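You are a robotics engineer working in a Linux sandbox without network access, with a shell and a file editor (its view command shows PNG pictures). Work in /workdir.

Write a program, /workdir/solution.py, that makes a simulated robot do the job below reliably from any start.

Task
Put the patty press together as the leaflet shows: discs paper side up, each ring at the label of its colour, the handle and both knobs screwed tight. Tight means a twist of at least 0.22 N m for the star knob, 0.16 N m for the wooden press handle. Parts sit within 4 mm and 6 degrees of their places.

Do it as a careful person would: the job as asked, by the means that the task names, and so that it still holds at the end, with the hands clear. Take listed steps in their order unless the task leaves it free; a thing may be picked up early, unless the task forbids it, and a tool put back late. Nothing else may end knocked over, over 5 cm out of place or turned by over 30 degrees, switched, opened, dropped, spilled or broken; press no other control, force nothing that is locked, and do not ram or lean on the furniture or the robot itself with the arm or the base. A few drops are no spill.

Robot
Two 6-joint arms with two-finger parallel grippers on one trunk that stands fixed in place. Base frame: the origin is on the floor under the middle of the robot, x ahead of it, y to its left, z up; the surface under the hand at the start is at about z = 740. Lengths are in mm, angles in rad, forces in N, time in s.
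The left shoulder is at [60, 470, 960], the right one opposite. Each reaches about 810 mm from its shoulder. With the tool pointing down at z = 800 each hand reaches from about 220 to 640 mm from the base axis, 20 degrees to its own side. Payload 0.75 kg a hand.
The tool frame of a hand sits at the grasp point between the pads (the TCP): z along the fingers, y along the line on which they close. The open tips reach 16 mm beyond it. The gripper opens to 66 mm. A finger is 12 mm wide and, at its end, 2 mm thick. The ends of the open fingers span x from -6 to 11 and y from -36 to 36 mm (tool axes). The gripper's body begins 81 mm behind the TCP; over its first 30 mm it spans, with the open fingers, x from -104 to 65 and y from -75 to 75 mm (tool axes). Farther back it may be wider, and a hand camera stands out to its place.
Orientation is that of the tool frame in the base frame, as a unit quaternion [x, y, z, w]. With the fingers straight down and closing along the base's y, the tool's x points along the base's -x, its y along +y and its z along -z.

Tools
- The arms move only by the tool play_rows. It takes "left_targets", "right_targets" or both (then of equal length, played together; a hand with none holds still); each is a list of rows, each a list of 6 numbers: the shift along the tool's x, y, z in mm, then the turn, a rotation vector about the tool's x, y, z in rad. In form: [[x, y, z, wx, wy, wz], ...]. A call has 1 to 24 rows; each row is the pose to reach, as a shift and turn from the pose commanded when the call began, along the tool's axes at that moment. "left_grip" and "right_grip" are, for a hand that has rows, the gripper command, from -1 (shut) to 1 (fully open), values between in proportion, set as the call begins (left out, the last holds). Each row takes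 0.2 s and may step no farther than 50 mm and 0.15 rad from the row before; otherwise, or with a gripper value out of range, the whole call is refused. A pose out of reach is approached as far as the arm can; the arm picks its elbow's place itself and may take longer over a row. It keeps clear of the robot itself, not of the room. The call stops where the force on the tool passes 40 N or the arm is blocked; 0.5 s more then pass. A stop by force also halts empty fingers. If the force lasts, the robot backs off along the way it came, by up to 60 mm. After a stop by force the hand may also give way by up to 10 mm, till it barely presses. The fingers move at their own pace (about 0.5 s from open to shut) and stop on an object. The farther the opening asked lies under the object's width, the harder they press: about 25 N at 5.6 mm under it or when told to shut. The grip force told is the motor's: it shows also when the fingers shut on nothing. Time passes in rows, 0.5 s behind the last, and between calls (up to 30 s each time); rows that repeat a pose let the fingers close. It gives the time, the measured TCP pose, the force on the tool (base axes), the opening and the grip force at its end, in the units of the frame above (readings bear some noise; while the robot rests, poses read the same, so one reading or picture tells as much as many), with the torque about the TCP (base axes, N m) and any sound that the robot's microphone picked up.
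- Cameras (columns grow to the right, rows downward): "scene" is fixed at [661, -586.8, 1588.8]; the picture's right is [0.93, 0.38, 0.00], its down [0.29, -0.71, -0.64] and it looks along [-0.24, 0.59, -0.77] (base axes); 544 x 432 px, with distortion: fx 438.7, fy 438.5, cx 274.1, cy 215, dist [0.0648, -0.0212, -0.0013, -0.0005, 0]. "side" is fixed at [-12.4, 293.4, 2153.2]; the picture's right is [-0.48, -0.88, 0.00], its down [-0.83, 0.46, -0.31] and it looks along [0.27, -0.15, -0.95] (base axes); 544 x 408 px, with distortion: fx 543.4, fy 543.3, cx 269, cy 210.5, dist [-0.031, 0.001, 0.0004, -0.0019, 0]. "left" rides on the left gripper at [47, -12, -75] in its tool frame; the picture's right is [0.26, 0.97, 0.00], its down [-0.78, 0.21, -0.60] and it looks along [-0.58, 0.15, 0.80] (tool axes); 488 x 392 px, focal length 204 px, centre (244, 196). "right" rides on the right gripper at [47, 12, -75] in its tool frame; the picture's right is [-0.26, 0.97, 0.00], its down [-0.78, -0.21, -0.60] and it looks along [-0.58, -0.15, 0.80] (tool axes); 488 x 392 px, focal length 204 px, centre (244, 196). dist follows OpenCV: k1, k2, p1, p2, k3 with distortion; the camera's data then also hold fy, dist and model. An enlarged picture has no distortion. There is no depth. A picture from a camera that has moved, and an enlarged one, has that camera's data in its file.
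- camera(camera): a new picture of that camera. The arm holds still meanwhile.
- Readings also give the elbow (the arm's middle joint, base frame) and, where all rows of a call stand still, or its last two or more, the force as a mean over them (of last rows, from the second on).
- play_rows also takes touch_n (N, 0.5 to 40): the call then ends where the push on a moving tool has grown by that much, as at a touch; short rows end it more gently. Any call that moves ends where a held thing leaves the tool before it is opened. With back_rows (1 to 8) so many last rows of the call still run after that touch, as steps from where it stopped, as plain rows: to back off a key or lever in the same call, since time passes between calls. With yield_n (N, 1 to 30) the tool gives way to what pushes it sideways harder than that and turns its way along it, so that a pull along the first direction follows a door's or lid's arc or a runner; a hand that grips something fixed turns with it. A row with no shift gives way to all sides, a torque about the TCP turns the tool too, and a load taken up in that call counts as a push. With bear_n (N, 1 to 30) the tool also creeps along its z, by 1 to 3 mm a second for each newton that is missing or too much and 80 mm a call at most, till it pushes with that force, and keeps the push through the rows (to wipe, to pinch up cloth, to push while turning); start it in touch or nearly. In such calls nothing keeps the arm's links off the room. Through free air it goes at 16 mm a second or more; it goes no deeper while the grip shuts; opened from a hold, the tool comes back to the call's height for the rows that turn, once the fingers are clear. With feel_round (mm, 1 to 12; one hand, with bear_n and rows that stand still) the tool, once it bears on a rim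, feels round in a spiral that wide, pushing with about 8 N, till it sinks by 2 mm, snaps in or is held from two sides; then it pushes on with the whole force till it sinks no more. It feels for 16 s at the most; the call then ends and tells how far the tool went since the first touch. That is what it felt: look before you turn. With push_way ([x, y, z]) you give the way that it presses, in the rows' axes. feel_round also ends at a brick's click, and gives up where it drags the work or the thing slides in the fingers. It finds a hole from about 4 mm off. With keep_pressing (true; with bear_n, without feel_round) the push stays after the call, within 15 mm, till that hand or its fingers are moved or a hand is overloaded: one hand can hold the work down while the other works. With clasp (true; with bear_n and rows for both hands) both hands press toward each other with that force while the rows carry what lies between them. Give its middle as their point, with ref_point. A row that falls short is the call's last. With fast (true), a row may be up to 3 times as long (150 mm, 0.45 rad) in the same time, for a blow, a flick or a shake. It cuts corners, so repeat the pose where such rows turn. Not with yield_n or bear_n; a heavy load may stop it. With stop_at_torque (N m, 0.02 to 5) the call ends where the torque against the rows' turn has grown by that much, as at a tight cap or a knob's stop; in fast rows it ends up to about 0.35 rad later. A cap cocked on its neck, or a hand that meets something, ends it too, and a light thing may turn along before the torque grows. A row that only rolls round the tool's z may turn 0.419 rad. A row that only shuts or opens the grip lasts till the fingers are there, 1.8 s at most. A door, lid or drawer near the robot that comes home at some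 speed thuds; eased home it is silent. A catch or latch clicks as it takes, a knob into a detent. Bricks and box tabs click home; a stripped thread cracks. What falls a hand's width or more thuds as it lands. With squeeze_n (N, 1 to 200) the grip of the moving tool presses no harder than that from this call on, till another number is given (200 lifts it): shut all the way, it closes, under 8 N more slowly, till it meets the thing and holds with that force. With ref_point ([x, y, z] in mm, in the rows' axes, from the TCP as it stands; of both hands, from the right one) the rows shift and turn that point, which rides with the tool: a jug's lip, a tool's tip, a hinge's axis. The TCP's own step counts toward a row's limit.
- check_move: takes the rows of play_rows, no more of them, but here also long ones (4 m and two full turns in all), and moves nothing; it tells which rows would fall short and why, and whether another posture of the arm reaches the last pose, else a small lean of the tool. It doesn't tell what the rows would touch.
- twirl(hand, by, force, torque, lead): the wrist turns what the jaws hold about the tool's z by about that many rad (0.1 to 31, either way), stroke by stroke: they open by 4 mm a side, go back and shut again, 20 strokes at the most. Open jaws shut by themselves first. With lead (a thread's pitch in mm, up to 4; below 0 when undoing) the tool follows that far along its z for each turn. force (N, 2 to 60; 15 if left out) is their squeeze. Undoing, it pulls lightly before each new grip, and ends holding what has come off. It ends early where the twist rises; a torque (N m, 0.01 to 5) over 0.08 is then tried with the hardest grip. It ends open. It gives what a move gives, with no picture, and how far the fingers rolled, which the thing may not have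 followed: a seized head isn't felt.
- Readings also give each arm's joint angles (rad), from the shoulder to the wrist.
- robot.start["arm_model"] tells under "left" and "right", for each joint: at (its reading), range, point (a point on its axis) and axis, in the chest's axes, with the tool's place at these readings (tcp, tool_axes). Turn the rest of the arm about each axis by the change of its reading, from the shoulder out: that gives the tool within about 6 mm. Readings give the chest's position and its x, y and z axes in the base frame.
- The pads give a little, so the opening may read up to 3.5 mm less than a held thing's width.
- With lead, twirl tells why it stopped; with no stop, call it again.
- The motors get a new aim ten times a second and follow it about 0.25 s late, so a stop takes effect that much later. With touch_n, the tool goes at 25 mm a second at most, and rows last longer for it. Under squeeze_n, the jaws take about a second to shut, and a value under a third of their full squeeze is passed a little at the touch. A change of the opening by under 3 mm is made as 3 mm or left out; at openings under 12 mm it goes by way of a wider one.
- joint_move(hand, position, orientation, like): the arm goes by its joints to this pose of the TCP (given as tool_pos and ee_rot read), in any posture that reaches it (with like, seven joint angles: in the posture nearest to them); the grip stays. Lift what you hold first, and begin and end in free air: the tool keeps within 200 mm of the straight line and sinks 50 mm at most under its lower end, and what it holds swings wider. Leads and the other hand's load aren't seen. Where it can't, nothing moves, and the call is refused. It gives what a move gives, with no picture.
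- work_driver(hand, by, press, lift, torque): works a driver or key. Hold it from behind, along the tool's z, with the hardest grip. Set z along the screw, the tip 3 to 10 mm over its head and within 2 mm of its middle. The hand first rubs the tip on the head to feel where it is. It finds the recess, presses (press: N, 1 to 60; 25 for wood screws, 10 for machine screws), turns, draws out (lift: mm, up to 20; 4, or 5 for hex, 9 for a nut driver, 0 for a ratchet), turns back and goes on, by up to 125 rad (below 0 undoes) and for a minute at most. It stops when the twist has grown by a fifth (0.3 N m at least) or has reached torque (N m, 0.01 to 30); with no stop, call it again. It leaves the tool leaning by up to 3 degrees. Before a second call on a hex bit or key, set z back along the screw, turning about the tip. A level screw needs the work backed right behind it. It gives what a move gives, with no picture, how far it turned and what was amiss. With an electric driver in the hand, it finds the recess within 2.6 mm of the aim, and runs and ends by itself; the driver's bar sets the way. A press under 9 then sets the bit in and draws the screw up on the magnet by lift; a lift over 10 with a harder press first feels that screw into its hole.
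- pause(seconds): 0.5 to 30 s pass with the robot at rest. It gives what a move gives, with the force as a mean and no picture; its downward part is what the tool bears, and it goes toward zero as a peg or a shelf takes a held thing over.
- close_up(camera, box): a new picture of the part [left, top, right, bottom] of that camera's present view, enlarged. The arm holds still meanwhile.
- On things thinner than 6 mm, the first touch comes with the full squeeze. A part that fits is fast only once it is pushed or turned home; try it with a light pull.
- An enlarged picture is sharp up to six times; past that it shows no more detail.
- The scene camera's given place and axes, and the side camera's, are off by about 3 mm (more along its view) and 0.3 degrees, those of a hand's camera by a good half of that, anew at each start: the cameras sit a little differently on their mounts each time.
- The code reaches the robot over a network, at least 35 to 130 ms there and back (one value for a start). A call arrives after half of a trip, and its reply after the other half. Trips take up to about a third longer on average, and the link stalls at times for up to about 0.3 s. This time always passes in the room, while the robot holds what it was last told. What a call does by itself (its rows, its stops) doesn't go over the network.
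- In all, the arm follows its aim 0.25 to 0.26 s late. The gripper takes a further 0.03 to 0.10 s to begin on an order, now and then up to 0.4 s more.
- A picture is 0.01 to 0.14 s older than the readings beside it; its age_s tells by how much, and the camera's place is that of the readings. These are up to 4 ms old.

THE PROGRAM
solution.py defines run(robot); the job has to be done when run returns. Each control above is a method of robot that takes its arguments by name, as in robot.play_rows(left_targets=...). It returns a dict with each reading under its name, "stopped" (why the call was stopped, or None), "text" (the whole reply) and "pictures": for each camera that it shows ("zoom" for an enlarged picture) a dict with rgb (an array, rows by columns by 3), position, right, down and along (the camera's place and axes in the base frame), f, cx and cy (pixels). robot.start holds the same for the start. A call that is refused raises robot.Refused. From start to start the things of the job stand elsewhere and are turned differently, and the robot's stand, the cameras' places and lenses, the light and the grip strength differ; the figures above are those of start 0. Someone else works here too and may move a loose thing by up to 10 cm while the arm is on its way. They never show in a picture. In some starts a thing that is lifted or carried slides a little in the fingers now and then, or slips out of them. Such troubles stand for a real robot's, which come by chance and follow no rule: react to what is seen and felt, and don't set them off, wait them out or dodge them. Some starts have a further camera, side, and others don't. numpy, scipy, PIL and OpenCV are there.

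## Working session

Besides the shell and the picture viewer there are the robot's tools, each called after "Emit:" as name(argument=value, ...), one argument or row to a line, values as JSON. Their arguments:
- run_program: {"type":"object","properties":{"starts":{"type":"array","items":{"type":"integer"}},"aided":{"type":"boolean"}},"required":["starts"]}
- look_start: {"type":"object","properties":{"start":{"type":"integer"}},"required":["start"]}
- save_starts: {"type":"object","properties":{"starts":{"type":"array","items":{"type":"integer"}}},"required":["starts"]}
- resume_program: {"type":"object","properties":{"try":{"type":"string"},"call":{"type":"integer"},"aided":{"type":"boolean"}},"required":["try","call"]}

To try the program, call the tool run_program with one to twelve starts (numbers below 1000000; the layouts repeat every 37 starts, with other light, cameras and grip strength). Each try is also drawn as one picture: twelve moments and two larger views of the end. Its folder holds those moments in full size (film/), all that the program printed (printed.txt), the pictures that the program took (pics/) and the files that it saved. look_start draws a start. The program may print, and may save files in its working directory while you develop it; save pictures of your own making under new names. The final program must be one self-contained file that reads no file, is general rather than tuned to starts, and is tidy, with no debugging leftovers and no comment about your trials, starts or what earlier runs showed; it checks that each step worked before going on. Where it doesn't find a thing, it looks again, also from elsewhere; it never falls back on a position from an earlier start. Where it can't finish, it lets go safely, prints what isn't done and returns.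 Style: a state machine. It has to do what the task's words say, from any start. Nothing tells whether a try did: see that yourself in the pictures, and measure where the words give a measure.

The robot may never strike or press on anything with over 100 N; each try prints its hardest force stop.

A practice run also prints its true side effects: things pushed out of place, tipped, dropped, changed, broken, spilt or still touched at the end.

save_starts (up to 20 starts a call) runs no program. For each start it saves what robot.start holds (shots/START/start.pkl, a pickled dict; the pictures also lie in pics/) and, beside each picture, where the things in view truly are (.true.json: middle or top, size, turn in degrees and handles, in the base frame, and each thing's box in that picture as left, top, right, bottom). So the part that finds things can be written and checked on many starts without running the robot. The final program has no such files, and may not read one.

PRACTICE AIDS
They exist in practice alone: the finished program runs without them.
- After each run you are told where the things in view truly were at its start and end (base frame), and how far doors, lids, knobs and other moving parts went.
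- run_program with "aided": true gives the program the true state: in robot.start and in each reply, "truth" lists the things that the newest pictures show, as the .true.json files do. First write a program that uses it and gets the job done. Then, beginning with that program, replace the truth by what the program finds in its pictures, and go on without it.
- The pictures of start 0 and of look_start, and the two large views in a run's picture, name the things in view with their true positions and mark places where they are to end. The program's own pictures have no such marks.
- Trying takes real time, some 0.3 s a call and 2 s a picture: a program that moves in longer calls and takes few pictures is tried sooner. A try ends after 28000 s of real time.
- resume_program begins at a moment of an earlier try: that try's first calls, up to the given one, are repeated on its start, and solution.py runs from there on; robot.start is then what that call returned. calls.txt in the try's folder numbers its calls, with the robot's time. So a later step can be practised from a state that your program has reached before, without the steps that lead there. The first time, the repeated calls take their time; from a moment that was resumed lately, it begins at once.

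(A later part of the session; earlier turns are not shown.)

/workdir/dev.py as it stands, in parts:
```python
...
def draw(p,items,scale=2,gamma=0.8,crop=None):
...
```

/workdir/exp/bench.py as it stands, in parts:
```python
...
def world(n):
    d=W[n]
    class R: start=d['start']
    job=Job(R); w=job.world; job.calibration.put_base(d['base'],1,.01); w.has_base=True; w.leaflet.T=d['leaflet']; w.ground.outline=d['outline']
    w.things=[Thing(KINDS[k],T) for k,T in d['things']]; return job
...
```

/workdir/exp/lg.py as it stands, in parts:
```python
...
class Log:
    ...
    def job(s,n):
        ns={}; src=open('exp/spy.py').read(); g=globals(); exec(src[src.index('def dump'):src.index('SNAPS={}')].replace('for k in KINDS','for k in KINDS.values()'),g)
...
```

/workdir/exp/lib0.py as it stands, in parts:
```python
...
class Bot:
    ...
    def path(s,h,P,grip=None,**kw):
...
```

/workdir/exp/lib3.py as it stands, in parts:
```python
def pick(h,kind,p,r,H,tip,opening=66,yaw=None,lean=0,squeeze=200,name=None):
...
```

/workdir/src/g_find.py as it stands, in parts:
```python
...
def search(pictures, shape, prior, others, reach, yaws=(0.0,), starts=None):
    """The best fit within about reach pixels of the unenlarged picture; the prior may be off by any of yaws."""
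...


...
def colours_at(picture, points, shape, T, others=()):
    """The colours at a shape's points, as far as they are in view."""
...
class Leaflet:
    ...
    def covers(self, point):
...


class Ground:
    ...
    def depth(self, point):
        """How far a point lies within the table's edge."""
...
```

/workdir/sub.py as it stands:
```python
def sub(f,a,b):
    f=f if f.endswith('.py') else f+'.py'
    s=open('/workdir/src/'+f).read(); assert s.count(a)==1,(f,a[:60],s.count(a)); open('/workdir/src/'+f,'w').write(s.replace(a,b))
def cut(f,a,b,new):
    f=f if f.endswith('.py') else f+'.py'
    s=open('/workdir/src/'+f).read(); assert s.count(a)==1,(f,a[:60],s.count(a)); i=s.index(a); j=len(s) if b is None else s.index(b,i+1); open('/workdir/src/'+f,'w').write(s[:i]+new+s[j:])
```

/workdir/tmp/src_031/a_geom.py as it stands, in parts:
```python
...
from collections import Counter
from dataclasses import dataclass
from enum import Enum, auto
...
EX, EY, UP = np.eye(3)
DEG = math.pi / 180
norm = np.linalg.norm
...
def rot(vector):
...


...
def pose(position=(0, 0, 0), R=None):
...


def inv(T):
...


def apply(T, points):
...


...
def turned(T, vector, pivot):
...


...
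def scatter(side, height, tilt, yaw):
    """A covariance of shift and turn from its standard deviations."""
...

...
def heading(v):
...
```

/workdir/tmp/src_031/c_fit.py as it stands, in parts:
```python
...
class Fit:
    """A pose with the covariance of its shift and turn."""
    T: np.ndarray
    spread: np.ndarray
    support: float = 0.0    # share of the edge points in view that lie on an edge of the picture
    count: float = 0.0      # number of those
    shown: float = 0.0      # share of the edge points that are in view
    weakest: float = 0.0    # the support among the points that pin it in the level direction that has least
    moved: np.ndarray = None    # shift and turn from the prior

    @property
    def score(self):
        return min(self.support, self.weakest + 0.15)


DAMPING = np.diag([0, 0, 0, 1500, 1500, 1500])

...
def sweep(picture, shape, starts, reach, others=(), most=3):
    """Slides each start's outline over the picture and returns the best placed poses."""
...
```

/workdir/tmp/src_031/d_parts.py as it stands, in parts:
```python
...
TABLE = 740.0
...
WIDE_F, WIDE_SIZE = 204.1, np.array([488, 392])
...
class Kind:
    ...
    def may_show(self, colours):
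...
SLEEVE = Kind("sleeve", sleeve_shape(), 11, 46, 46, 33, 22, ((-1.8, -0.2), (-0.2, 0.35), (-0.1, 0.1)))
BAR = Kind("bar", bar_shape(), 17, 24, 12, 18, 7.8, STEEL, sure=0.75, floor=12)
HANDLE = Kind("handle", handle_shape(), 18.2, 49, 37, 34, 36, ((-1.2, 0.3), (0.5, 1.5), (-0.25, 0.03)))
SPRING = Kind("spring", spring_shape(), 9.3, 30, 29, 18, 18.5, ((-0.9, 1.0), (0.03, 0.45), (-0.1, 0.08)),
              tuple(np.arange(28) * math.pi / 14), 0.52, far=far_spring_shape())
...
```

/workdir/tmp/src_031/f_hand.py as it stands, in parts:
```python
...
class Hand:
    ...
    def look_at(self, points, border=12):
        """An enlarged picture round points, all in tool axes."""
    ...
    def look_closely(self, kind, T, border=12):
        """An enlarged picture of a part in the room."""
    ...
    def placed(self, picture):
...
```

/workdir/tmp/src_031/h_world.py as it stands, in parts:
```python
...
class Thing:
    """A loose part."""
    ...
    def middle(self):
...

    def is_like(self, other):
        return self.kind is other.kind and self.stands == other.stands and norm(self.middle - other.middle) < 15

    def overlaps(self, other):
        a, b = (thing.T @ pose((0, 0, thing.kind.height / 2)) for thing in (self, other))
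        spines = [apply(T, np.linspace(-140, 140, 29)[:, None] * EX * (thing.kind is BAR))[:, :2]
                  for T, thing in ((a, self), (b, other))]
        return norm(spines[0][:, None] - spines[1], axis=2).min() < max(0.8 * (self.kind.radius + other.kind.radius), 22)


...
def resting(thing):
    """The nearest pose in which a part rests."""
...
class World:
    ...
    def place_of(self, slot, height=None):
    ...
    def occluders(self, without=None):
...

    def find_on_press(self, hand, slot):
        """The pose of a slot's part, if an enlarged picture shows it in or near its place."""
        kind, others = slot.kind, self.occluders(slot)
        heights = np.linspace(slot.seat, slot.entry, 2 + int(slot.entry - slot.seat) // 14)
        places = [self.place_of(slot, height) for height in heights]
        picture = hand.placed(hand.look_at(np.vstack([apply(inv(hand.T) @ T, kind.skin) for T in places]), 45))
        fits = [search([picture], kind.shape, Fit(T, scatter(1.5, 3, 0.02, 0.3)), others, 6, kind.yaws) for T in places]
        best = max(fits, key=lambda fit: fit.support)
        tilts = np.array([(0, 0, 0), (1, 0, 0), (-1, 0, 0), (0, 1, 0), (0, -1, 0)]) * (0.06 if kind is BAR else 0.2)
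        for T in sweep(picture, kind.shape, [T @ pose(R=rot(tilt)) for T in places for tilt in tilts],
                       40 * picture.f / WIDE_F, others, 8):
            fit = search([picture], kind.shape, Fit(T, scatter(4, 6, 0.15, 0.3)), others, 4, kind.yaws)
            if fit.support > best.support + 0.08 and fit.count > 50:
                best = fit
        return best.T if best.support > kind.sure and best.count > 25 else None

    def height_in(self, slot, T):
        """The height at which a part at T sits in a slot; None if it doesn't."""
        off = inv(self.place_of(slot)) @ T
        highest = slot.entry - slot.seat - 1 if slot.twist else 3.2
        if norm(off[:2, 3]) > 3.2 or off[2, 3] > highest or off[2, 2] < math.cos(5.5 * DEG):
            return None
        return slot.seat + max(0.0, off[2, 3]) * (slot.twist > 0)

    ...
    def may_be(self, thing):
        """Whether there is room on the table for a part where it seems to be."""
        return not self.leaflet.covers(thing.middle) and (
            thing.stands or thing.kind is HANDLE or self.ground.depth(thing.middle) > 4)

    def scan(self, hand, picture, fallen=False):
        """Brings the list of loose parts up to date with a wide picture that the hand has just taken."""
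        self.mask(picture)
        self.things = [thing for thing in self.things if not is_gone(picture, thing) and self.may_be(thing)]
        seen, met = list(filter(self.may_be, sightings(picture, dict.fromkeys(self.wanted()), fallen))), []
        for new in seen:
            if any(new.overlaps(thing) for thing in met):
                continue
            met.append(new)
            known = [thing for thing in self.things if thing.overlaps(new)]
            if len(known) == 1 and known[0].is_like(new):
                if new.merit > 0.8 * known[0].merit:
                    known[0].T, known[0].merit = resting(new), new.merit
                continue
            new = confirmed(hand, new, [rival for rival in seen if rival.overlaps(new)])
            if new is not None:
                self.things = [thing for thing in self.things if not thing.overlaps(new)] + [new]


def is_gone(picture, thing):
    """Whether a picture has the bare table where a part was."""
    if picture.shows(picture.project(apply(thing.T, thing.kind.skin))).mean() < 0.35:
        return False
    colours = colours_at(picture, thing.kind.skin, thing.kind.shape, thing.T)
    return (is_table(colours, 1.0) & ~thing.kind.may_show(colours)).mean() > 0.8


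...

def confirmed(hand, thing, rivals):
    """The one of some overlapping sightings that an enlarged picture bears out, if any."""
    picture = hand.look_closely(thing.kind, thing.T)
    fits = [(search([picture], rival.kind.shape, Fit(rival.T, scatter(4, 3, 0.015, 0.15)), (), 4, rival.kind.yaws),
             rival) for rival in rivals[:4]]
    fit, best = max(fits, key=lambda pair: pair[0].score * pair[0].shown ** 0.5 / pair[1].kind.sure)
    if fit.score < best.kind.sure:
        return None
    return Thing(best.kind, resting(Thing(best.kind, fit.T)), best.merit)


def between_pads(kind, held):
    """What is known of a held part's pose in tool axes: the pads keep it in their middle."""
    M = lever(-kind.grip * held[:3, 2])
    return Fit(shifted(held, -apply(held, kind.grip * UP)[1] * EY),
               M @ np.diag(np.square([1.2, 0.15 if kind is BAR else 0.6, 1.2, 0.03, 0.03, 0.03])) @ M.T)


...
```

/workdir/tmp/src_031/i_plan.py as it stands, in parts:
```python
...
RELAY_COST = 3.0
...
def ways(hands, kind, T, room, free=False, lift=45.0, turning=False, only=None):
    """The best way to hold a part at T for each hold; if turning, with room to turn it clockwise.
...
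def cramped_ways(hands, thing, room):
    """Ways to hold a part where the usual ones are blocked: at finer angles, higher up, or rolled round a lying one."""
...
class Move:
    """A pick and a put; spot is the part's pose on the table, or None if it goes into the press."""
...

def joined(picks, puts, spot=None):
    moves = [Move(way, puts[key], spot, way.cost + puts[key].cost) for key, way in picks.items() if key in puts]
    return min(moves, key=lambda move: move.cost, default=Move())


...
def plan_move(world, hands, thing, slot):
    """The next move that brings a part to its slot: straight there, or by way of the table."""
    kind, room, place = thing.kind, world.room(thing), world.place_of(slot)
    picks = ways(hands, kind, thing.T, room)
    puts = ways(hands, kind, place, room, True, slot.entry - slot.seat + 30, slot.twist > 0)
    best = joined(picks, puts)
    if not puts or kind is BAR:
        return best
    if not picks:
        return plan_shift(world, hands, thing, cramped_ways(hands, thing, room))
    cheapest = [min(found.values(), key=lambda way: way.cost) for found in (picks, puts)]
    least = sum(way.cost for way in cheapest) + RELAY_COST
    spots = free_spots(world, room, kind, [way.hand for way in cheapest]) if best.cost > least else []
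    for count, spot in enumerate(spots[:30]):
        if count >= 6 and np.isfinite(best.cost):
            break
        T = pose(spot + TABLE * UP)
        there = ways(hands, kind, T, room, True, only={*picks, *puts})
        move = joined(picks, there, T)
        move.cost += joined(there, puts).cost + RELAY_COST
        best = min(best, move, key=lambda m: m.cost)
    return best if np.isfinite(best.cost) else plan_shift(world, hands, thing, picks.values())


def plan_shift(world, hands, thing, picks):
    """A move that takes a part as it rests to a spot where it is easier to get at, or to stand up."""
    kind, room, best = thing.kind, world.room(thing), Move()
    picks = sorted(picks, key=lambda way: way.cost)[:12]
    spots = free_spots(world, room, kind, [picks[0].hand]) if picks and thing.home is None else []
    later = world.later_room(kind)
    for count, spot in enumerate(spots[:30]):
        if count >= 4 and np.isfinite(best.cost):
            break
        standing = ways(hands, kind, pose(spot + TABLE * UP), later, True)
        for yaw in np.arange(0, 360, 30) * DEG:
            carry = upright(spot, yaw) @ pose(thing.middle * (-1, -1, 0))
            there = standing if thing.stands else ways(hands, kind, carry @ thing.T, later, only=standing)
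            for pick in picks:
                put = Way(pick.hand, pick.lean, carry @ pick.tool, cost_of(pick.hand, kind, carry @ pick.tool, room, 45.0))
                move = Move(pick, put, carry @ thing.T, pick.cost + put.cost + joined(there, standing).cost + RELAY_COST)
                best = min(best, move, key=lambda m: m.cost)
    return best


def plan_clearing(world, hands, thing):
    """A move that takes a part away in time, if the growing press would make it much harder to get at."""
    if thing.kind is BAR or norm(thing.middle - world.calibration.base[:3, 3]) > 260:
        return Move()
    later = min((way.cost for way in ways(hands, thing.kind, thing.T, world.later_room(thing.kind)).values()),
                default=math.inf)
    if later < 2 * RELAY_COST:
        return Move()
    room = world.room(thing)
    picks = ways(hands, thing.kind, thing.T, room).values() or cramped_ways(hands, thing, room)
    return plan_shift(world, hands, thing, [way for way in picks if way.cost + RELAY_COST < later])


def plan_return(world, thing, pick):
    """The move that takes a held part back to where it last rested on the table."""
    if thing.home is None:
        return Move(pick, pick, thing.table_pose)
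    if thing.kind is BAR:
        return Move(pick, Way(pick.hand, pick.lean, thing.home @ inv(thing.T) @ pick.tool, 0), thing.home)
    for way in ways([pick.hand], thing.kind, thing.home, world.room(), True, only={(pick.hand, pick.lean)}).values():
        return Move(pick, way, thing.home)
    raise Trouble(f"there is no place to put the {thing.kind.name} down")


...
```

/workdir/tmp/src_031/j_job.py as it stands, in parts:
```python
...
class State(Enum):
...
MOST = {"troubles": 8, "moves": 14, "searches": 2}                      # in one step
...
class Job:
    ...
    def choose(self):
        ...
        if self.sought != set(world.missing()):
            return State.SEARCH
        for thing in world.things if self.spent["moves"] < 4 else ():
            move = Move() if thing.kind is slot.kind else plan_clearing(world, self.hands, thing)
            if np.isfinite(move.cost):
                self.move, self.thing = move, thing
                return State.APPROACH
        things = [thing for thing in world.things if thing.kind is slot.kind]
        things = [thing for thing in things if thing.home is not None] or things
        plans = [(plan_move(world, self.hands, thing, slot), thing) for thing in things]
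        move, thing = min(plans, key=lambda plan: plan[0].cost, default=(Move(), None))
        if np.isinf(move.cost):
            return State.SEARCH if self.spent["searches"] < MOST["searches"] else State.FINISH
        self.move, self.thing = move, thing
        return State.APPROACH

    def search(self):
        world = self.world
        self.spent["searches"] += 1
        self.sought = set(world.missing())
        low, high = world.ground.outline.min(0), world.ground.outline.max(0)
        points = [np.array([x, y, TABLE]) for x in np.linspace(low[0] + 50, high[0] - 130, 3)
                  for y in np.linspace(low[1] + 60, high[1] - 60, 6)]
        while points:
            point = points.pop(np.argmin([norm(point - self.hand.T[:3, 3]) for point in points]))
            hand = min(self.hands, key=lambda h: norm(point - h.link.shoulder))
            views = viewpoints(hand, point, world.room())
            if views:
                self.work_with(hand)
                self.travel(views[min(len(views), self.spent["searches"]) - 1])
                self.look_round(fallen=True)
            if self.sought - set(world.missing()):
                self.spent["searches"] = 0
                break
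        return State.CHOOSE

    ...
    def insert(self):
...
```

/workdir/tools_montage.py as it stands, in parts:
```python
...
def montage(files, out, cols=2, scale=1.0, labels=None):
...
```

View /workdir/tmp/m.png

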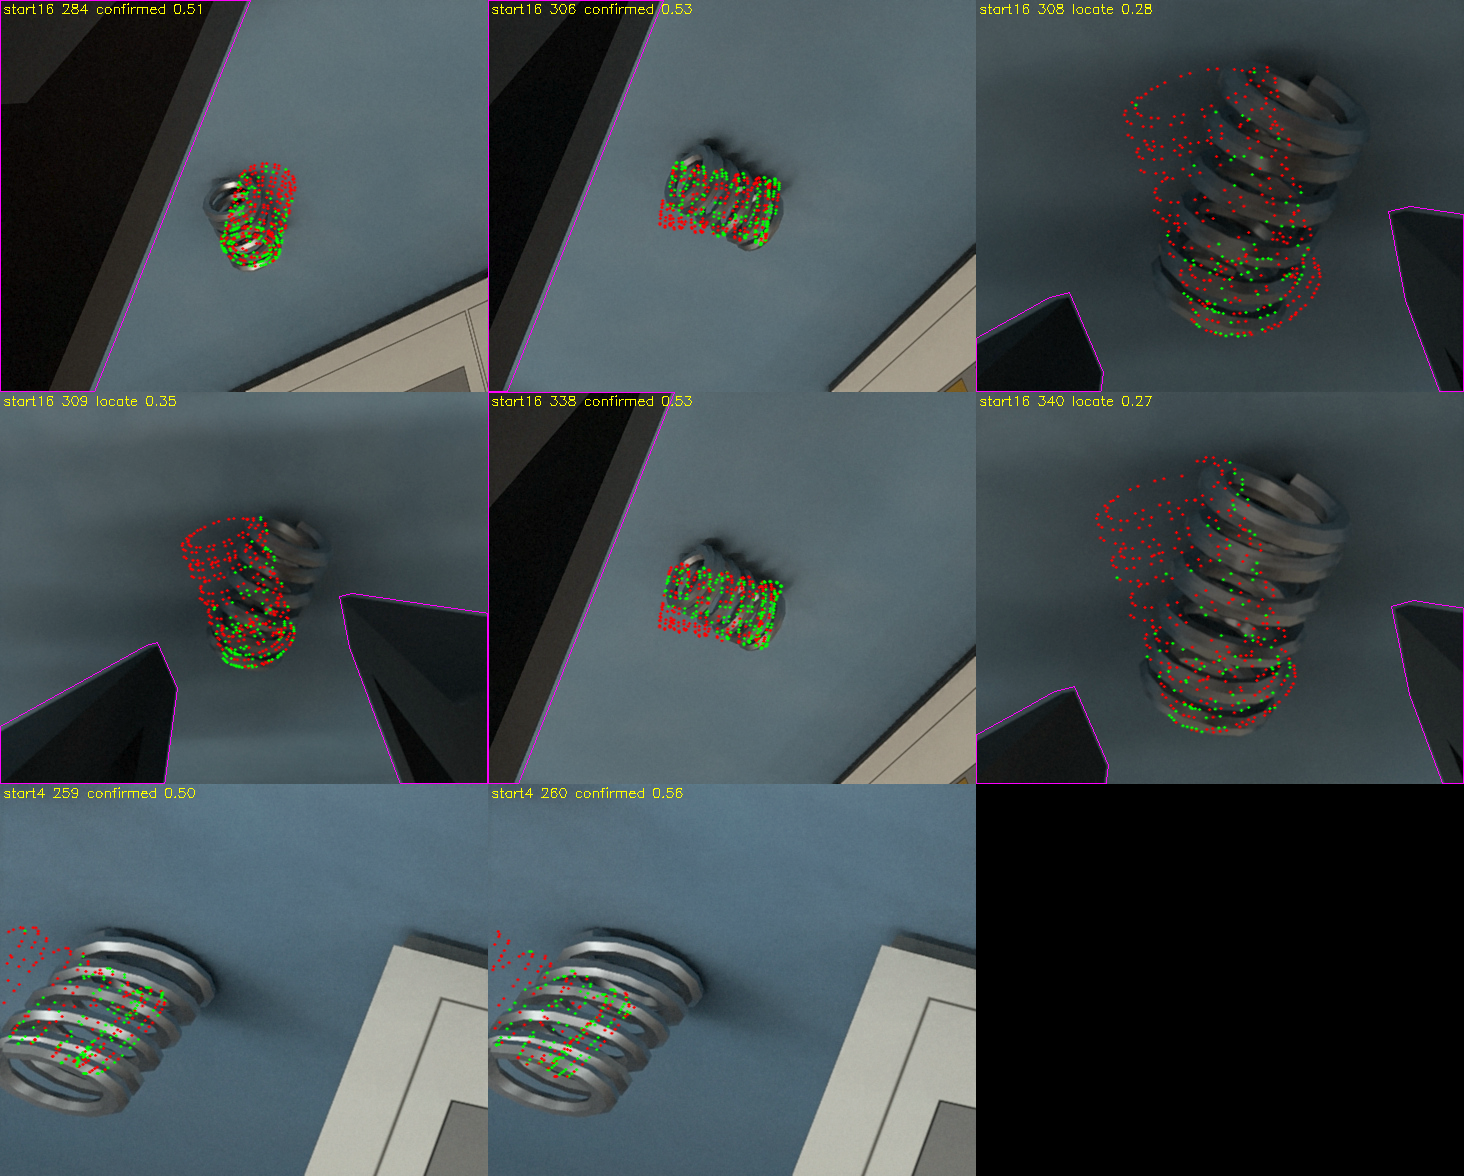

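```bash
cd /workdir && cat > tmp/ed.py <<'E'
from sub import *
sub('h_world','''        return self.kind is other.kind and self.stands == other.stands and norm(self.middle - other.middle) < 15
''','''        return (self.kind is other.kind and norm(self.middle - other.middle) < 15
                and abs(self.T[:3, 2] @ other.T[:3, 2]) > math.cos(12 * DEG))
''')
cut('h_world','    def find_on_press(','    def height_in(','''    def find_on_press(self, hand, slot):
        """The pose of a slot's part, if an enlarged picture shows it in or near its place."""
        kind, others = slot.kind, self.occluders(slot)
        heights = np.linspace(slot.seat, slot.entry, 2 + int(slot.entry - slot.seat) // 14)
        places = [self.place_of(slot, height) for height in heights]
        picture = hand.placed(hand.look_at(np.vstack([apply(inv(hand.T) @ T, kind.skin) for T in places]), 45))
        tilts = np.array([(0, 0, 0), (1, 0, 0), (-1, 0, 0), (0, 1, 0), (0, -1, 0)]) * (0.06 if kind is BAR else 0.2)
        askew = sweep(picture, kind.shape, [T @ pose(R=rot(tilt)) for T in places for tilt in tilts],
                      40 * picture.f / WIDE_F, others, 8)
        best, beat = None, kind.sure
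        for starts, spread, reach, doubt in ((places, scatter(1.5, 3, 0.02, 0.3), 6, 0.0),
                                             (askew, scatter(4, 6, 0.15, 0.3), 4, 0.08)):
            for T in starts:
                fit = search([picture], kind.shape, Fit(T, spread), others, reach, kind.yaws)
                tinted = kind.may_show(colours_at(picture, kind.skin, kind.shape, fit.T, others)).mean()
                if fit.score - doubt > beat and fit.count > 25 and fit.shown > 0.35 and tinted > 0.26:
                    best, beat = fit.T, fit.score - doubt
        return best

''')
cut('h_world','            known = [thing for thing in self.things if thing.overlaps(new)]','def is_gone','''            if self.twin_of(new) is None:
                new = confirmed(hand, new, [rival for rival in seen if rival.overlaps(new)])
            if new is None:
                continue
            known = self.twin_of(new)
            if known is None:
                self.things = [thing for thing in self.things if not thing.overlaps(new)] + [new]
            elif new.merit > 0.8 * known.merit:
                known.T, known.merit = resting(new), new.merit

    def twin_of(self, new):
        """The known part that a sighting is taken for, if there is no doubt."""
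        known = [thing for thing in self.things if thing.overlaps(new)]
        return known[0] if len(known) == 1 and known[0].is_like(new) else None


''')
sub('h_world','''    fits = [(search([picture], rival.kind.shape, Fit(rival.T, scatter(4, 3, 0.015, 0.15)), (), 4, rival.kind.yaws),
             rival) for rival in rivals[:4]]
''','''    fits = [(search([picture], rival.kind.shape, Fit(turned(rival.T, turn * DEG * UP, rival.middle), scatter(4, 3, 0.015, 0.15)),
                    (), 4, rival.kind.yaws), rival)
            for rival in rivals[:4] for turn in (range(-45, 46, 15) if rival.kind is SPRING and not rival.stands else [0])]
''')
E
./py tmp/ed.py; cat > exp/t1.py <<'E'
import sys,time; sys.path.insert(0,'exp')
from lg import *
ims=[]
for run,ks in(('031_start16',[284,306,338]),('031_start4',[259,260]),('031_start19',[])):
    L=Log(run)
    if not ks: ks=[k for k,f in enumerate(L.fits) if f['by'] in('confirmed','<listcomp>') and f['kind']=='spring' and L.pics[f['pics'][0][0]]['n']>1250 and L.pics[f['pics'][0][0]]['tag'][:3]!='ins'][:4]
    for k in ks:
        ps,kind,prior,others,f=L.fit(k); t=time.time(); th=Thing(kind,prior.T)
        fits=[search(ps,kind.shape,Fit(turned(th.T,a*DEG*UP,th.middle),prior.spread),(),4,kind.yaws) for a in range(-45,46,15)]
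        b=max(fits,key=lambda f:f.score*f.shown**.5); print(run,k,th.stands,np.array([f.score for f in fits]),b.shown,heading(b.T[:,2])/DEG,time.time()-t)
        ims.append(draw(ps[0],[(kind.shape,b.T)],1))
montage(ims,'tmp/m.png',3,.8)
E
./py exp/t1.py
```

```text
031_start16 284 True [0.54 0.51 0.52 0.52 0.53 0.53 0.52] 1.0 -97.4957542055177 4.256748914718628
031_start16 306 False [0.65 0.69 0.62 0.52 0.53 0.51 0.46] 1.0 -22.109019558735604 4.067257881164551
031_start16 338 False [0.64 0.62 0.64 0.54 0.51 0.51 0.5 ] 1.0 -32.36237010743379 4.040119886398315
031_start4 259 False [0.44 0.42 0.48 0.49 0.51 0.48 0.46] 0.775367931835786 70.3195033012899 3.7494335174560547
031_start4 260 False [0.47 0.48 0.45 0.57 0.53 0.49 0.49] 0.7177814029363784 59.69079962100514 3.6153786182403564
```

View /workdir/tmp/m.png

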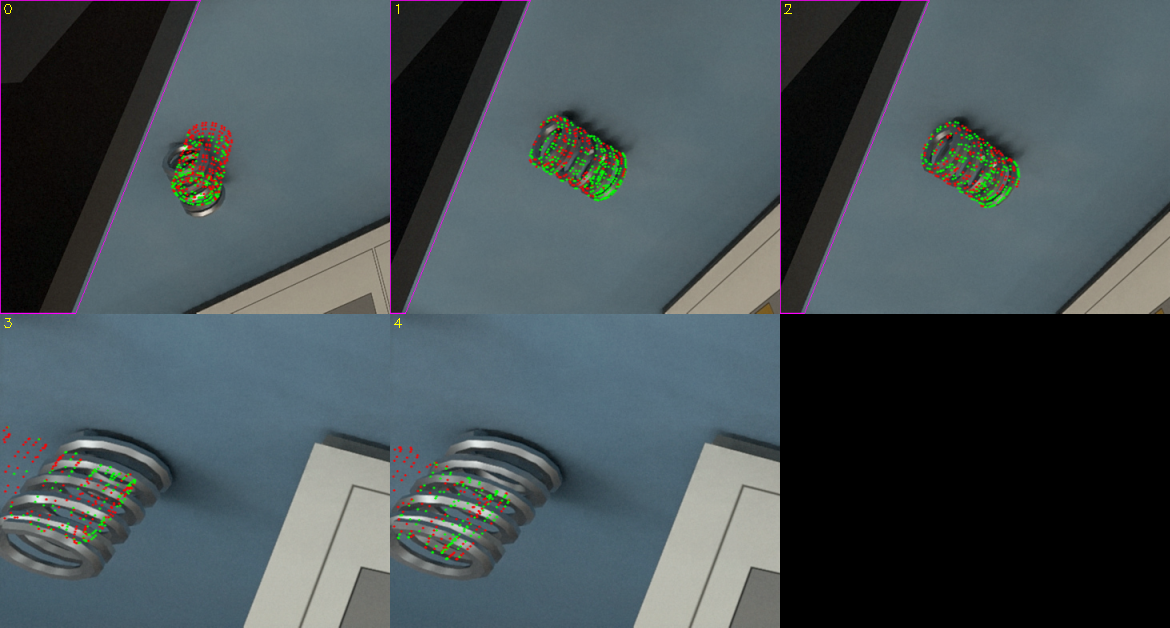

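```bash
cd /workdir && cat runs/03[01]_*/notes.txt | grep -E "fit[0-9]+ (confirmed|locate|see_held|<listcomp>) spring" | awk '{print $2, int($5*20)/20}' | sort | uniq -c | awk '{printf "%s %s:%s\n",$2,$3,$1}' | tr '\n' ' '; echo; grep -E "confirmed spring sup 0.[0-6]" runs/030_*/notes.txt | cut -c1-120
```

```text
confirmed 0.15:5 confirmed 0.2:14 confirmed 0.25:10 confirmed 0.3:10 confirmed 0.35:16 confirmed 0.4:12 confirmed 0.45:3 confirmed 0.5:4 confirmed 0.55:5 confirmed 0.6:4 confirmed 0.65:2 confirmed 0.7:4 confirmed 0.75:2 confirmed 0.8:10 confirmed 0.85:20 confirmed 0.9:20 locate 0.25:4 locate 0.3:1 locate 0.35:3 locate 0.45:1 locate 0.55:1 locate 0.65:1 locate 0.7:7 locate 0.75:11 locate 0.8:29 locate 0.85:12 locate 0.9:1 see_held 0.55:2 see_held 0.6:2 see_held 0.65:6 see_held 0.7:12 see_held 0.75:44 see_held 0.8:31 see_held 0.85:10 
runs/030_start0/notes.txt:   fit122 confirmed spring sup 0.21 n 46 [  -0.8   -1.8   -2.1 -138.7  -91.6   -0.1]
runs/030_start1/notes.txt:   fit16 confirmed spring sup 0.24 n 62 [  1.5  -6.9  -2.6  -0.3  -0.3 102.9]
runs/030_start1/notes.txt:   fit17 confirmed spring sup 0.26 n 68 [  3.2  -1.4  -0.7  -0.3  -0.5 127.1]
runs/030_start10/notes.txt:   fit19 confirmed spring sup 0.64 n 158 [  5.8  -4.    2.6  -0.2   1.3 -77.3]
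runs/030_start14/notes.txt:   fit23 confirmed spring sup 0.39 n 100 [-0.2 -2.7 -3.2 -0.4  0.4 -0.1]
runs/030_start14/notes.txt:   fit33 confirmed spring sup 0.44 n 108 [  2.    4.5   2.2  -0.1   0.1 -37.7]
runs/030_start15/notes.txt:   fit100 confirmed spring sup 0.20 n 51 [ -2.2   1.   -2.4  13.7 -21.6   2.4]
runs/030_start15/notes.txt:   fit101 confirmed spring sup 0.16 n 39 [  3.1   1.7   2.1  38.9 -66.1   0.4]
runs/030_start15/notes.txt:   fit102 confirmed spring sup 0.18 n 44 [  2.3   0.8   2.6  39.3 -65.9   0.8]
runs/030_start15/notes.txt:   fit103 confirmed spring sup 0.20 n 49 [  2.7   1.7   1.2  39.  -66.1   0.5]
runs/030_start15/notes.txt:   fit104 confirmed spring sup 0.20 n 48 [ -0.9   0.   -1.3  51.7 -88.3  -0.4]
runs/030_start15/notes.txt:   fit202 confirmed spring sup 0.33 n 76 [-0.6 -3.3  1.1 24.7  6.7  2.3]
runs/030_start15/notes.txt:   fit203 confirmed spring sup 0.44 n 82 [-1.3  0.   2.  86.9 21.9 -0. ]
runs/030_start17/notes.txt:   fit28 confirmed spring sup 0.41 n 102 [  0.7  -1.1  -1.   -0.3   0.3 115.7]
runs/030_start19/notes.txt:   fit20 confirmed spring sup 0.69 n 164 [ 6.6 -0.4  1.7 -0.4 -0.8 -3. ]
runs/030_start19/notes.txt:   fit69 confirmed spring sup 0.20 n 39 [  -0.6    0.4   -0.9    7.8 -127.7   -0.4]
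runs/030_start19/notes.txt:   fit70 confirmed spring sup 0.20 n 46 [  -0.6    0.9   -4.9    7.6 -102.1    1.2]
runs/030_start19/notes.txt:   fit71 confirmed spring sup 0.21 n 48 [   6.6    1.6   -0.3    8.3 -102.     1.6]
runs/030_start19/notes.txt:   fit72 confirmed spring sup 0.20 n 48 [   1.8    1.1   -3.     7.7 -102.1    2.1]
runs/030_start19/notes.txt:   fit81 confirmed spring sup 0.60 n 163 [ 8.   1.8  1.3  0.2  1.1 76.4]
runs/030_start19/notes.txt:   fit91 confirmed spring sup 0.38 n 92 [  0.4   1.7  -1.2 -64.    1.2   3.9]
runs/030_start19/notes.txt:   fit92 confirmed spring sup 0.40 n 93 [  0.3   1.8  -0.7 -89.6   1.    5.3]
runs/030_start19/notes.txt:   fit93 confirmed spring sup 0.43 n 100 [  0.9  -3.5   1.3 -38.4   0.3   3.8]
runs/030_start19/notes.txt:   fit106 confirmed spring sup 0.29 n 55 [ -0.7  -2.1   0.2 153.1 -10.1  -3.2]
runs/030_start19/notes.txt:   fit108 confirmed spring sup 0.23 n 48 [ -0.9   3.3  -1.  153.  -10.8  -2.9]
runs/030_start19/notes.txt:   fit110 confirmed spring sup 0.21 n 48 [ -1.1   3.3  -2.5 153.1 -10.3  -3. ]
runs/030_start19/notes.txt:   fit111 confirmed spring sup 0.29 n 71 [   0.5   -4.8    3.9 -114.3   13.8    1.2]
runs/030_start19/notes.txt:   fit112 confirmed spring sup 0.27 n 70 [  5.1  -0.3  -2.8 -34.6 -16.8  -0.9]
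runs/030_start2/notes.txt:   fit19 confirmed spring sup 0.28 n 72 [ 0.7 -1.8 -0.7  0.6  0.3 63.9]
runs/030_start2/notes.txt:   fit31 confirmed spring sup 0.33 n 84 [  1.4  -2.9  -0.2  -0.1  -0.9 113.8]
runs/030_start3/notes.txt:   fit22 confirmed spring sup 0.57 n 143 [ 7.2  2.   1.5  0.7 -0.1 88.3]
runs/030_start7/notes.txt:   fit30 confirmed spring sup 0.42 n 64 [   0.3    0.9    1.1   -0.3   -0.2 -102.9]
runs/030_start7/notes.txt:   fit147 confirmed spring sup 0.38 n 92 [-2.6  0.8  2.1 24.7  6.5 -0.5]
runs/030_start7/notes.txt:   fit148 confirmed spring sup 0.34 n 81 [-1.5 -0.6  1.8 49.7 12.3  1.3]
runs/030_start7/notes.txt:   fit149 confirmed spring sup 0.48 n 119 [   1.3   -6.3   -1.    -1.4   -0.2 -167.1]
runs/030_start8/notes.txt:   fit164 confirmed spring sup 0.24 n 39 [  0.1  -3.6  -1.5 175.3 -36.4   0.6]
runs/030_start8/notes.txt:   fit165 confirmed spring sup 0.23 n 44 [   0.3   -2.5   -1.1 -175.2   36.7   -0.6]
runs/030_start8/notes.txt:   fit167 confirmed spring sup 0.28 n 65 [-1.1 -1.5 -2.8 12.7 -2.   5.1]
```

```bash
cd /workdir && cat > tmp/ed.py <<'E'
from sub import *
sub('h_world','''    @property
    def table_pose(self):''','''    @property
    def fallen(self):
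        return not self.stands and self.kind is not HANDLE

    @property
    def table_pose(self):''')
sub('h_world','''        return not self.leaflet.covers(thing.middle) and (
            thing.stands or thing.kind is HANDLE or self.ground.depth(thing.middle) > 4)
''','''        return not self.leaflet.covers(thing.middle) and (not thing.fallen or self.ground.depth(thing.middle) > 4)
''')
cut('h_world','def confirmed(','def between_pads','''def confirmed(hand, thing, rivals):
    """The one of some overlapping sightings that an enlarged picture bears out, if any."""
    picture, found = hand.look_closely(thing.kind, thing.T), []
    for rival in rivals[:4]:
        kind, sure = rival.kind, rival.kind.sure + 0.08 * rival.fallen
        for turn in range(-45, 46, 15) if rival.fallen and kind is SPRING else [0]:
            prior = Fit(turned(rival.T, turn * DEG * UP, rival.middle), scatter(4, 3, 0.015, 0.15))
            fit = search([picture], kind.shape, prior, (), 4, kind.yaws)
            if fit.score >= sure:
                found.append((fit.score * fit.shown ** 0.5 / sure, Thing(kind, resting(Thing(kind, fit.T)), rival.merit)))
    return max(found, key=lambda pair: pair[0])[1] if found else None


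''')
E
./py tmp/ed.py; cat > exp/t2.py <<'E'
import sys,time; sys.path.insert(0,'exp')
from lg import *
for run in sys.argv[1:]:
    L=Log(run); job=L.job(max(L.d['snaps'])); w=job.world
    for h in job.hands: h.failures.clear()
    for th in [t for t in w.things if t.fallen and t.middle[2]<760]:
        slot=next(s for s in w.slots if s.kind is th.kind and not s.filled)
        for it in range(4):
            room=w.room(th); t=time.time()
            picks=ways(job.hands,th.kind,th.T,room); cr=cramped_ways(job.hands,th,room)
            print(run,th.middle,'head %d'%(heading(th.T[:,2])/DEG),th.stands,'picks',[(k[0].side[0],k[1],round(v.cost,1)) for k,v in picks.items()][:12],'cramped',len(cr))
            m=plan_move(w,job.hands,th,slot)
            print('   ->',m.cost,m.pick and (m.pick.hand.side,m.pick.lean,m.pick.cost,m.put.cost),None if m.spot is None else (m.spot[:3,3],m.spot[:3,2]),'%.1fs'%(time.time()-t))
            if m.spot is None: break
            th.T=resting(Thing(th.kind,m.spot))
E
./py exp/t2.py 031_start4 031_start5 031_start13
```

```text
031_start4 [ 577.79 -178.86  751.  ] head 11 False picks [] cramped 0
   -> inf None None 0.3s
031_start5 [ 497.92 -239.75  751.  ] head 38 False picks [] cramped 0
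   -> inf None None 0.3s
031_start13 [ 513.69 -241.28  751.  ] head -94 False picks [('r', 53, np.float64(1.7)), ('r', 58, np.float64(1.1)), ('r', 70, np.float64(1.2)), ('r', 82, np.float64(1.0)), ('r', 95, np.float64(1.1)), ('r', -55, np.float64(1.9)), ('r', -70, np.float64(1.2)), ('r', -82, np.float64(0.9)), ('r', -95, np.float64(0.8))] cramped 68
   -> 5.011598253596847 ('right', 53, np.float64(1.677555067120618), np.float64(3.3340431864762285)) None 0.9s
```

```bash
cd /workdir && n=$(grep -n "DROP.*sleeve" runs/031_start13/notes.txt | cut -d: -f1); tail -n +$n runs/031_start13/notes.txt | grep "plan\|TROUBLE\|confirmed\|\] grasp\|verify" | cut -c1-150 | head -70
```

```text
   TROUBLE the held thing left the tool
   fit158 confirmed sleeve sup 0.94 n 78 [-1.1 -0.5  0.  -0.6  1.2 -0.7]
   plan sleeve right 8 0.1 0.8 [ 442.4 -265.   763. ] None
[771] grasp sleeve on th t=795 cpu=79 real=1421
[826] verify sleeve on th t=840 cpu=81 real=1524
   plan sleeve right 95 1.1 0.7 [ 407.3 -252.4  751. ] [ 504.8 -229.   751. ]
[832] grasp sleeve on th t=848 cpu=86 real=1542
   plan sleeve right 58 1.5 3.6 [ 503.6 -250.6  751. ] None
   plan sleeve right -95 0.6 0.5 [ 505.3 -250.2  751. ] [ 374.7 -229.   751. ]
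[886] grasp sleeve on th t=908 cpu=98 real=1653
   plan sleeve right 48 2.3 2.4 [ 373.2 -251.7  751. ] None
   plan sleeve right 95 0.5 0.9 [ 368.7 -252.2  751. ] [ 453.3 -241.6  751. ]
[941] grasp sleeve on th t=982 cpu=108 real=1771
   plan sleeve right 58 0.9 3.6 [ 464.6 -261.8  751. ] None
   fit208 confirmed sleeve sup 0.67 n 93 [-0.2  2.7 -0.5  0.   0.3  0.3]
   plan sleeve right -95 0.9 0.5 [ 465.9 -260.9  751. ] [ 375. -229.  751.]
   fit210 confirmed spring sup 0.42 n 103 [-1.4 -3.4 -0.9 25.5  1.9 -1.1]
[996] grasp sleeve on th t=1040 cpu=119 real=1877
   plan sleeve right 48 2.3 2.4 [ 373.8 -252.2  751. ] None
   plan sleeve right 95 0.8 0.5 [ 379.2 -253.4  751. ] [ 454.  -241.3  751. ]
[1052] grasp sleeve on th t=1112 cpu=127 real=1988
   plan sleeve right 58 0.9 3.6 [ 465.5 -262.   751. ] None
   fit224 confirmed sleeve sup 0.64 n 88 [-0.2  2.6 -0.3  0.   0.5  1.3]
   plan sleeve right -95 0.9 0.8 [ 465.2 -261.9  751. ] [ 515.6 -219.1  751. ]
[1107] grasp sleeve on th t=1171 cpu=138 real=2084
   plan sleeve right 58 1.1 3.6 [ 515.  -242.8  751. ] None
   plan sleeve right 95 0.9 0.5 [ 513.1 -243.1  751. ] [ 453.8 -241.4  751. ]
[1163] grasp sleeve on th t=1244 cpu=149 real=2189
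   plan sleeve right 58 0.9 3.6 [ 465.1 -261.8  751. ] None
   plan sleeve right -95 0.9 0.8 [ 467.  -260.8  751. ] [ 515.7 -219.1  751. ]
[1218] grasp sleeve on th t=1304 cpu=159 real=2281
```

```bash
cd /workdir && cat > tmp/ed.py <<'E'
from sub import *
cut('h_world','    def is_like(self, other):','    def overlaps(','''    def ways_round(self):
        """The poses that it may be taken to have: a fallen sleeve or spring is the same from both ends."""
        return [self.T] + [self.T @ pose(self.kind.height * UP, rot(math.pi * EX))] * self.fallen

    def like(self, other):
        """Its pose, if it may be the other one seen anew; else None."""
        if self.kind is other.kind and norm(self.middle - other.middle) < 15:
            return next((T for T in self.ways_round() if T[:3, 2] @ other.T[:3, 2] > math.cos(12 * DEG)), None)
        return None

''')
sub('h_world','''        return not self.stands and self.kind is not HANDLE
''','''        return not self.stands and self.kind in (SLEEVE, SPRING)
''')
sub('h_world','''                known.T, known.merit = resting(new), new.merit
''','''                known.T, known.merit = resting(Thing(new.kind, new.like(known))), new.merit
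''')
sub('h_world','known[0].is_like(new) else None','new.like(known[0]) is not None else None')
sub('i_plan','''def plan_clearing(world, hands, thing):
    """A move that takes a part away in time, if the growing press would make it much harder to get at."""
''','''def plan_best(world, hands, things, slot):
    """The cheapest next move for a slot, and the one of some parts that it takes."""
    plans = []
    for thing in things:
        for thing.T in thing.ways_round():
            plans.append((plan_move(world, hands, thing, slot), thing, thing.T))
    move, thing, T = min(plans, key=lambda plan: plan[0].cost)
    thing.T = T
    return move, thing


def plan_away(world, hands, thing, most=math.inf):
    """A move that takes a part to a better spot, by a pick that costs less than most."""
    room = world.room(thing)
    picks = ways(hands, thing.kind, thing.T, room).values() or cramped_ways(hands, thing, room)
    return plan_shift(world, hands, thing, [way for way in picks if way.cost < most])


def plan_clearing(world, hands, thing):
    """A move that takes a part away in time, if the growing press would make it much harder to get at."""
''')
cut('i_plan','''    if later < 2 * RELAY_COST:''','def plan_return','''    return Move() if later < 2 * RELAY_COST else plan_away(world, hands, thing, later - RELAY_COST)


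def plan_unblocking(world, hands, things):
    """A move that takes a neighbour away from parts that can't be got at, and that neighbour."""
    gaps = {other: min(norm(other.middle - thing.middle) for thing in things)
            for other in world.things if other not in things and other.kind is not BAR}
    for other in sorted(gaps, key=gaps.get):
        move = plan_away(world, hands, other) if gaps[other] < 80 else Move()
        if np.isfinite(move.cost):
            return move, other
    return Move(), None


''')
cut('j_job','''        things = [thing for thing in things if thing.home is not None] or things''','    def search(self)','''        things = [thing for thing in things if thing.home is not None] or things
        move, thing = plan_best(world, self.hands, things, slot) if things else (Move(), None)
        if things and np.isinf(move.cost):
            move, thing = plan_unblocking(world, self.hands, things)
        if np.isinf(move.cost):
            return State.SEARCH if self.spent["searches"] < MOST["searches"] else State.FINISH
        self.move, self.thing = move, thing
        return State.APPROACH

''')
E
./py tmp/ed.py; cat > exp/t2.py <<'E'
import sys,time; sys.path.insert(0,'exp')
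from lg import *
for run in sys.argv[1:]:
    L=Log(run); job=L.job(max(L.d['snaps'])); w=job.world
    for h in job.hands: h.failures.clear()
    w.things=[t for t in w.things if t.home is None]
    for th in [t for t in w.things if t.fallen and t.middle[2]<760]:
        slot=next(s for s in w.slots if s.kind is th.kind and not s.filled)
        for it in range(6):
            t=time.time()
            m,x=plan_best(w,job.hands,[th],slot)
            if np.isinf(m.cost): m,x=plan_unblocking(w,job.hands,[th])
            print(run,x and (x.kind.name,x.middle,'head %d'%(heading(x.T[:,2])/DEG),x.stands))
            print('   ->',m.cost,m.pick and (m.pick.hand.side,m.pick.lean,m.pick.cost,m.put.cost),None if m.spot is None else (m.spot[:3,3],m.spot[:3,2]),'%.1fs'%(time.time()-t))
            if m.spot is None: break
            x.T=resting(Thing(x.kind,m.spot))
E
./py exp/t2.py 031_start4 031_start5 031_start13
```

```text
031_start4 None
   -> inf None None 0.4s
031_start5 ('spring', array([ 487.5 , -218.02,  755.  ]), 'head 0', np.True_)
   -> 4.408573843948815 ('right', -15, np.float64(1.3206817607505068), np.float64(0.10414228163657241)) (array([ 366., -194.,  740.]), array([0., 0., 1.])) 1.2s
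031_start5 ('sleeve', array([ 497.92, -239.75,  751.  ]), 'head 38', np.False_)
   -> 6.437324442486856 ('right', 82, np.float64(0.03166005469173063), np.float64(0.36365009984424934)) (array([ 491.77, -185.93,  751.  ]), array([ 0.62, -0.79,  0.  ])) 3.2s
031_start5 ('sleeve', array([ 506., -204.,  751.]), 'head 128', np.False_)
   -> 7.42251677872512 ('right', -110, np.float64(0.5589552940911441), np.float64(0.704987040224516)) (array([ 472.71, -201.24,  751.  ]), array([ 0.14, -0.99, -0.  ])) 2.3s
031_start5 ('sleeve', array([ 476., -224.,  751.]), 'head -81', np.False_)
   -> 6.727657014795206 ('right', -95, np.float64(0.284541285192873), np.float64(0.2845412851928729)) (array([ 472.71, -201.24,  751.  ]), array([ 0.14, -0.99,  0.  ])) 3.3s
031_start5 ('sleeve', array([ 476., -224.,  751.]), 'head -81', np.False_)
   -> 6.727657014795206 ('right', -95, np.float64(0.2845412851928729), np.float64(0.2845412851928729)) (array([ 472.71, -201.24,  751.  ]), array([ 0.14, -0.99,  0.  ])) 3.3s
031_start5 ('sleeve', array([ 476., -224.,  751.]), 'head -81', np.False_)
   -> 6.727657014795206 ('right', -95, np.float64(0.2845412851928729), np.float64(0.2845412851928729)) (array([ 472.71, -201.24,  751.  ]), array([ 0.14, -0.99,  0.  ])) 3.3s
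031_start13 ('sleeve', array([ 513.69, -241.28,  751.  ]), 'head -94', np.False_)
   -> 5.011598253596847 ('right', 53, np.float64(1.677555067120618), np.float64(3.3340431864762285)) None 3.2s
```

```bash
cd /workdir && cat > tmp/ed.py <<'E'
from sub import *
sub('i_plan','''    for count, spot in enumerate(spots[:30]):
        if count >= 6 and np.isfinite(best.cost):
            break
        T = pose(spot + TABLE * UP)
''','''    own = [thing.middle * (1, 1, 0)] if spots and not thing.stands and thing.home is None else []
    for count, spot in enumerate(spots[:30] + own):
        if count >= 6 and np.isfinite(best.cost):
            break
        T = pose(spot + TABLE * UP)
''')
E
./py tmp/ed.py; ./py exp/t2.py 031_start5
```

```text
031_start5 ('spring', array([ 487.5 , -218.02,  755.  ]), 'head 0', np.True_)
   -> 4.408573843948815 ('right', -15, np.float64(1.3206817607505068), np.float64(0.10414228163657241)) (array([ 366., -194.,  740.]), array([0., 0., 1.])) 1.1s
031_start5 ('sleeve', array([ 497.92, -239.75,  751.  ]), 'head 38', np.False_)
   -> 6.437324442486856 ('right', 82, np.float64(0.03166005469173063), np.float64(0.36365009984424934)) (array([ 491.77, -185.93,  751.  ]), array([ 0.62, -0.79,  0.  ])) 3.1s
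031_start5 ('sleeve', array([ 506., -204.,  751.]), 'head 128', np.False_)
   -> 7.42251677872512 ('right', -110, np.float64(0.5589552940911441), np.float64(0.704987040224516)) (array([ 472.71, -201.24,  751.  ]), array([ 0.14, -0.99, -0.  ])) 2.2s
031_start5 ('sleeve', array([ 476., -224.,  751.]), 'head -81', np.False_)
   -> 6.727657014795206 ('right', -95, np.float64(0.284541285192873), np.float64(0.2845412851928729)) (array([ 472.71, -201.24,  751.  ]), array([ 0.14, -0.99,  0.  ])) 3.1s
031_start5 ('sleeve', array([ 476., -224.,  751.]), 'head -81', np.False_)
   -> 6.727657014795206 ('right', -95, np.float64(0.2845412851928729), np.float64(0.2845412851928729)) (array([ 472.71, -201.24,  751.  ]), array([ 0.14, -0.99,  0.  ])) 3.2s
031_start5 ('sleeve', array([ 476., -224.,  751.]), 'head -81', np.False_)
   -> 6.727657014795206 ('right', -95, np.float64(0.2845412851928729), np.float64(0.2845412851928729)) (array([ 472.71, -201.24,  751.  ]), array([ 0.14, -0.99,  0.  ])) 3.2s
```

```bash
cd /workdir && cat > tmp/ed.py <<'E'
from sub import *
cut('i_plan','''    own = [thing.middle * (1, 1, 0)] if spots''','def plan_shift','''    own = [thing.middle * (1, 1, 0)] if spots and not thing.stands and thing.home is None else []
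    standing_up = Move()
    for count, spot in enumerate(spots[:30] + own):
        if count >= 6 and np.isfinite(best.cost):
            break
        T = pose(spot + TABLE * UP)
        there = ways(hands, kind, T, room, True, only={*picks, *puts})
        move = joined(picks, there, T)
        best = cheapest_of(best, replace(move, cost=move.cost + joined(there, puts).cost + RELAY_COST))
        if not thing.stands:
            standing_up = cheapest_of(standing_up, replace(move, cost=move.cost + 2 * RELAY_COST))
    return best if np.isfinite(best.cost) else cheapest_of(standing_up, plan_shift(world, hands, thing, picks.values()))


''')
sub('i_plan','''def joined(picks, puts, spot=None):
    moves = [Move(way, puts[key], spot, way.cost + puts[key].cost) for key, way in picks.items() if key in puts]
    return min(moves, key=lambda move: move.cost, default=Move())
''','''def cheapest_of(*plans):
    return min(plans, key=lambda plan: plan.cost, default=Move())


def joined(picks, puts, spot=None):
    return cheapest_of(*(Move(way, puts[key], spot, way.cost + puts[key].cost) for key, way in picks.items() if key in puts))
''')
sub('i_plan','''    cheapest = [min(found.values(), key=lambda way: way.cost) for found in (picks, puts)]
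''','''    cheapest = [cheapest_of(*found.values()) for found in (picks, puts)]
''')
sub('i_plan','''                move = Move(pick, put, carry @ thing.T, pick.cost + put.cost + joined(there, standing).cost + RELAY_COST)
                best = min(best, move, key=lambda m: m.cost)
''','''                cost = pick.cost + put.cost + joined(there, standing).cost + (1 if thing.stands else 2) * RELAY_COST
                best = cheapest_of(best, Move(pick, put, carry @ thing.T, cost))
''')
sub('a_geom','from dataclasses import dataclass','from dataclasses import dataclass, replace')
E
./py tmp/ed.py; ./py exp/t2.py 031_start5
```

```text
031_start5 ('spring', array([ 487.5 , -218.02,  755.  ]), 'head 0', np.True_)
   -> 4.408573843948815 ('right', -15, np.float64(1.3206817607505068), np.float64(0.10414228163657241)) (array([ 366., -194.,  740.]), array([0., 0., 1.])) 1.2s
031_start5 ('sleeve', array([ 497.92, -239.75,  751.  ]), 'head 38', np.False_)
   -> 9.437324442486856 ('right', 82, np.float64(0.03166005469173063), np.float64(0.36365009984424934)) (array([ 491.77, -185.93,  751.  ]), array([ 0.62, -0.79,  0.  ])) 3.2s
031_start5 ('sleeve', array([ 506., -204.,  751.]), 'head -51', np.False_)
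   -> 8.387568571945918 ('right', 53, np.float64(2.166316906283674), np.float64(2.219067282657581)) (array([336., -94., 740.]), array([0., 0., 1.])) 2.2s
031_start5 ('sleeve', array([336., -94., 763.]), 'head 0', np.True_)
   -> 1.0021843830046633 ('left', 23, np.float64(0.24996810972617478), np.float64(0.7522162732784885)) None 0.2s
```

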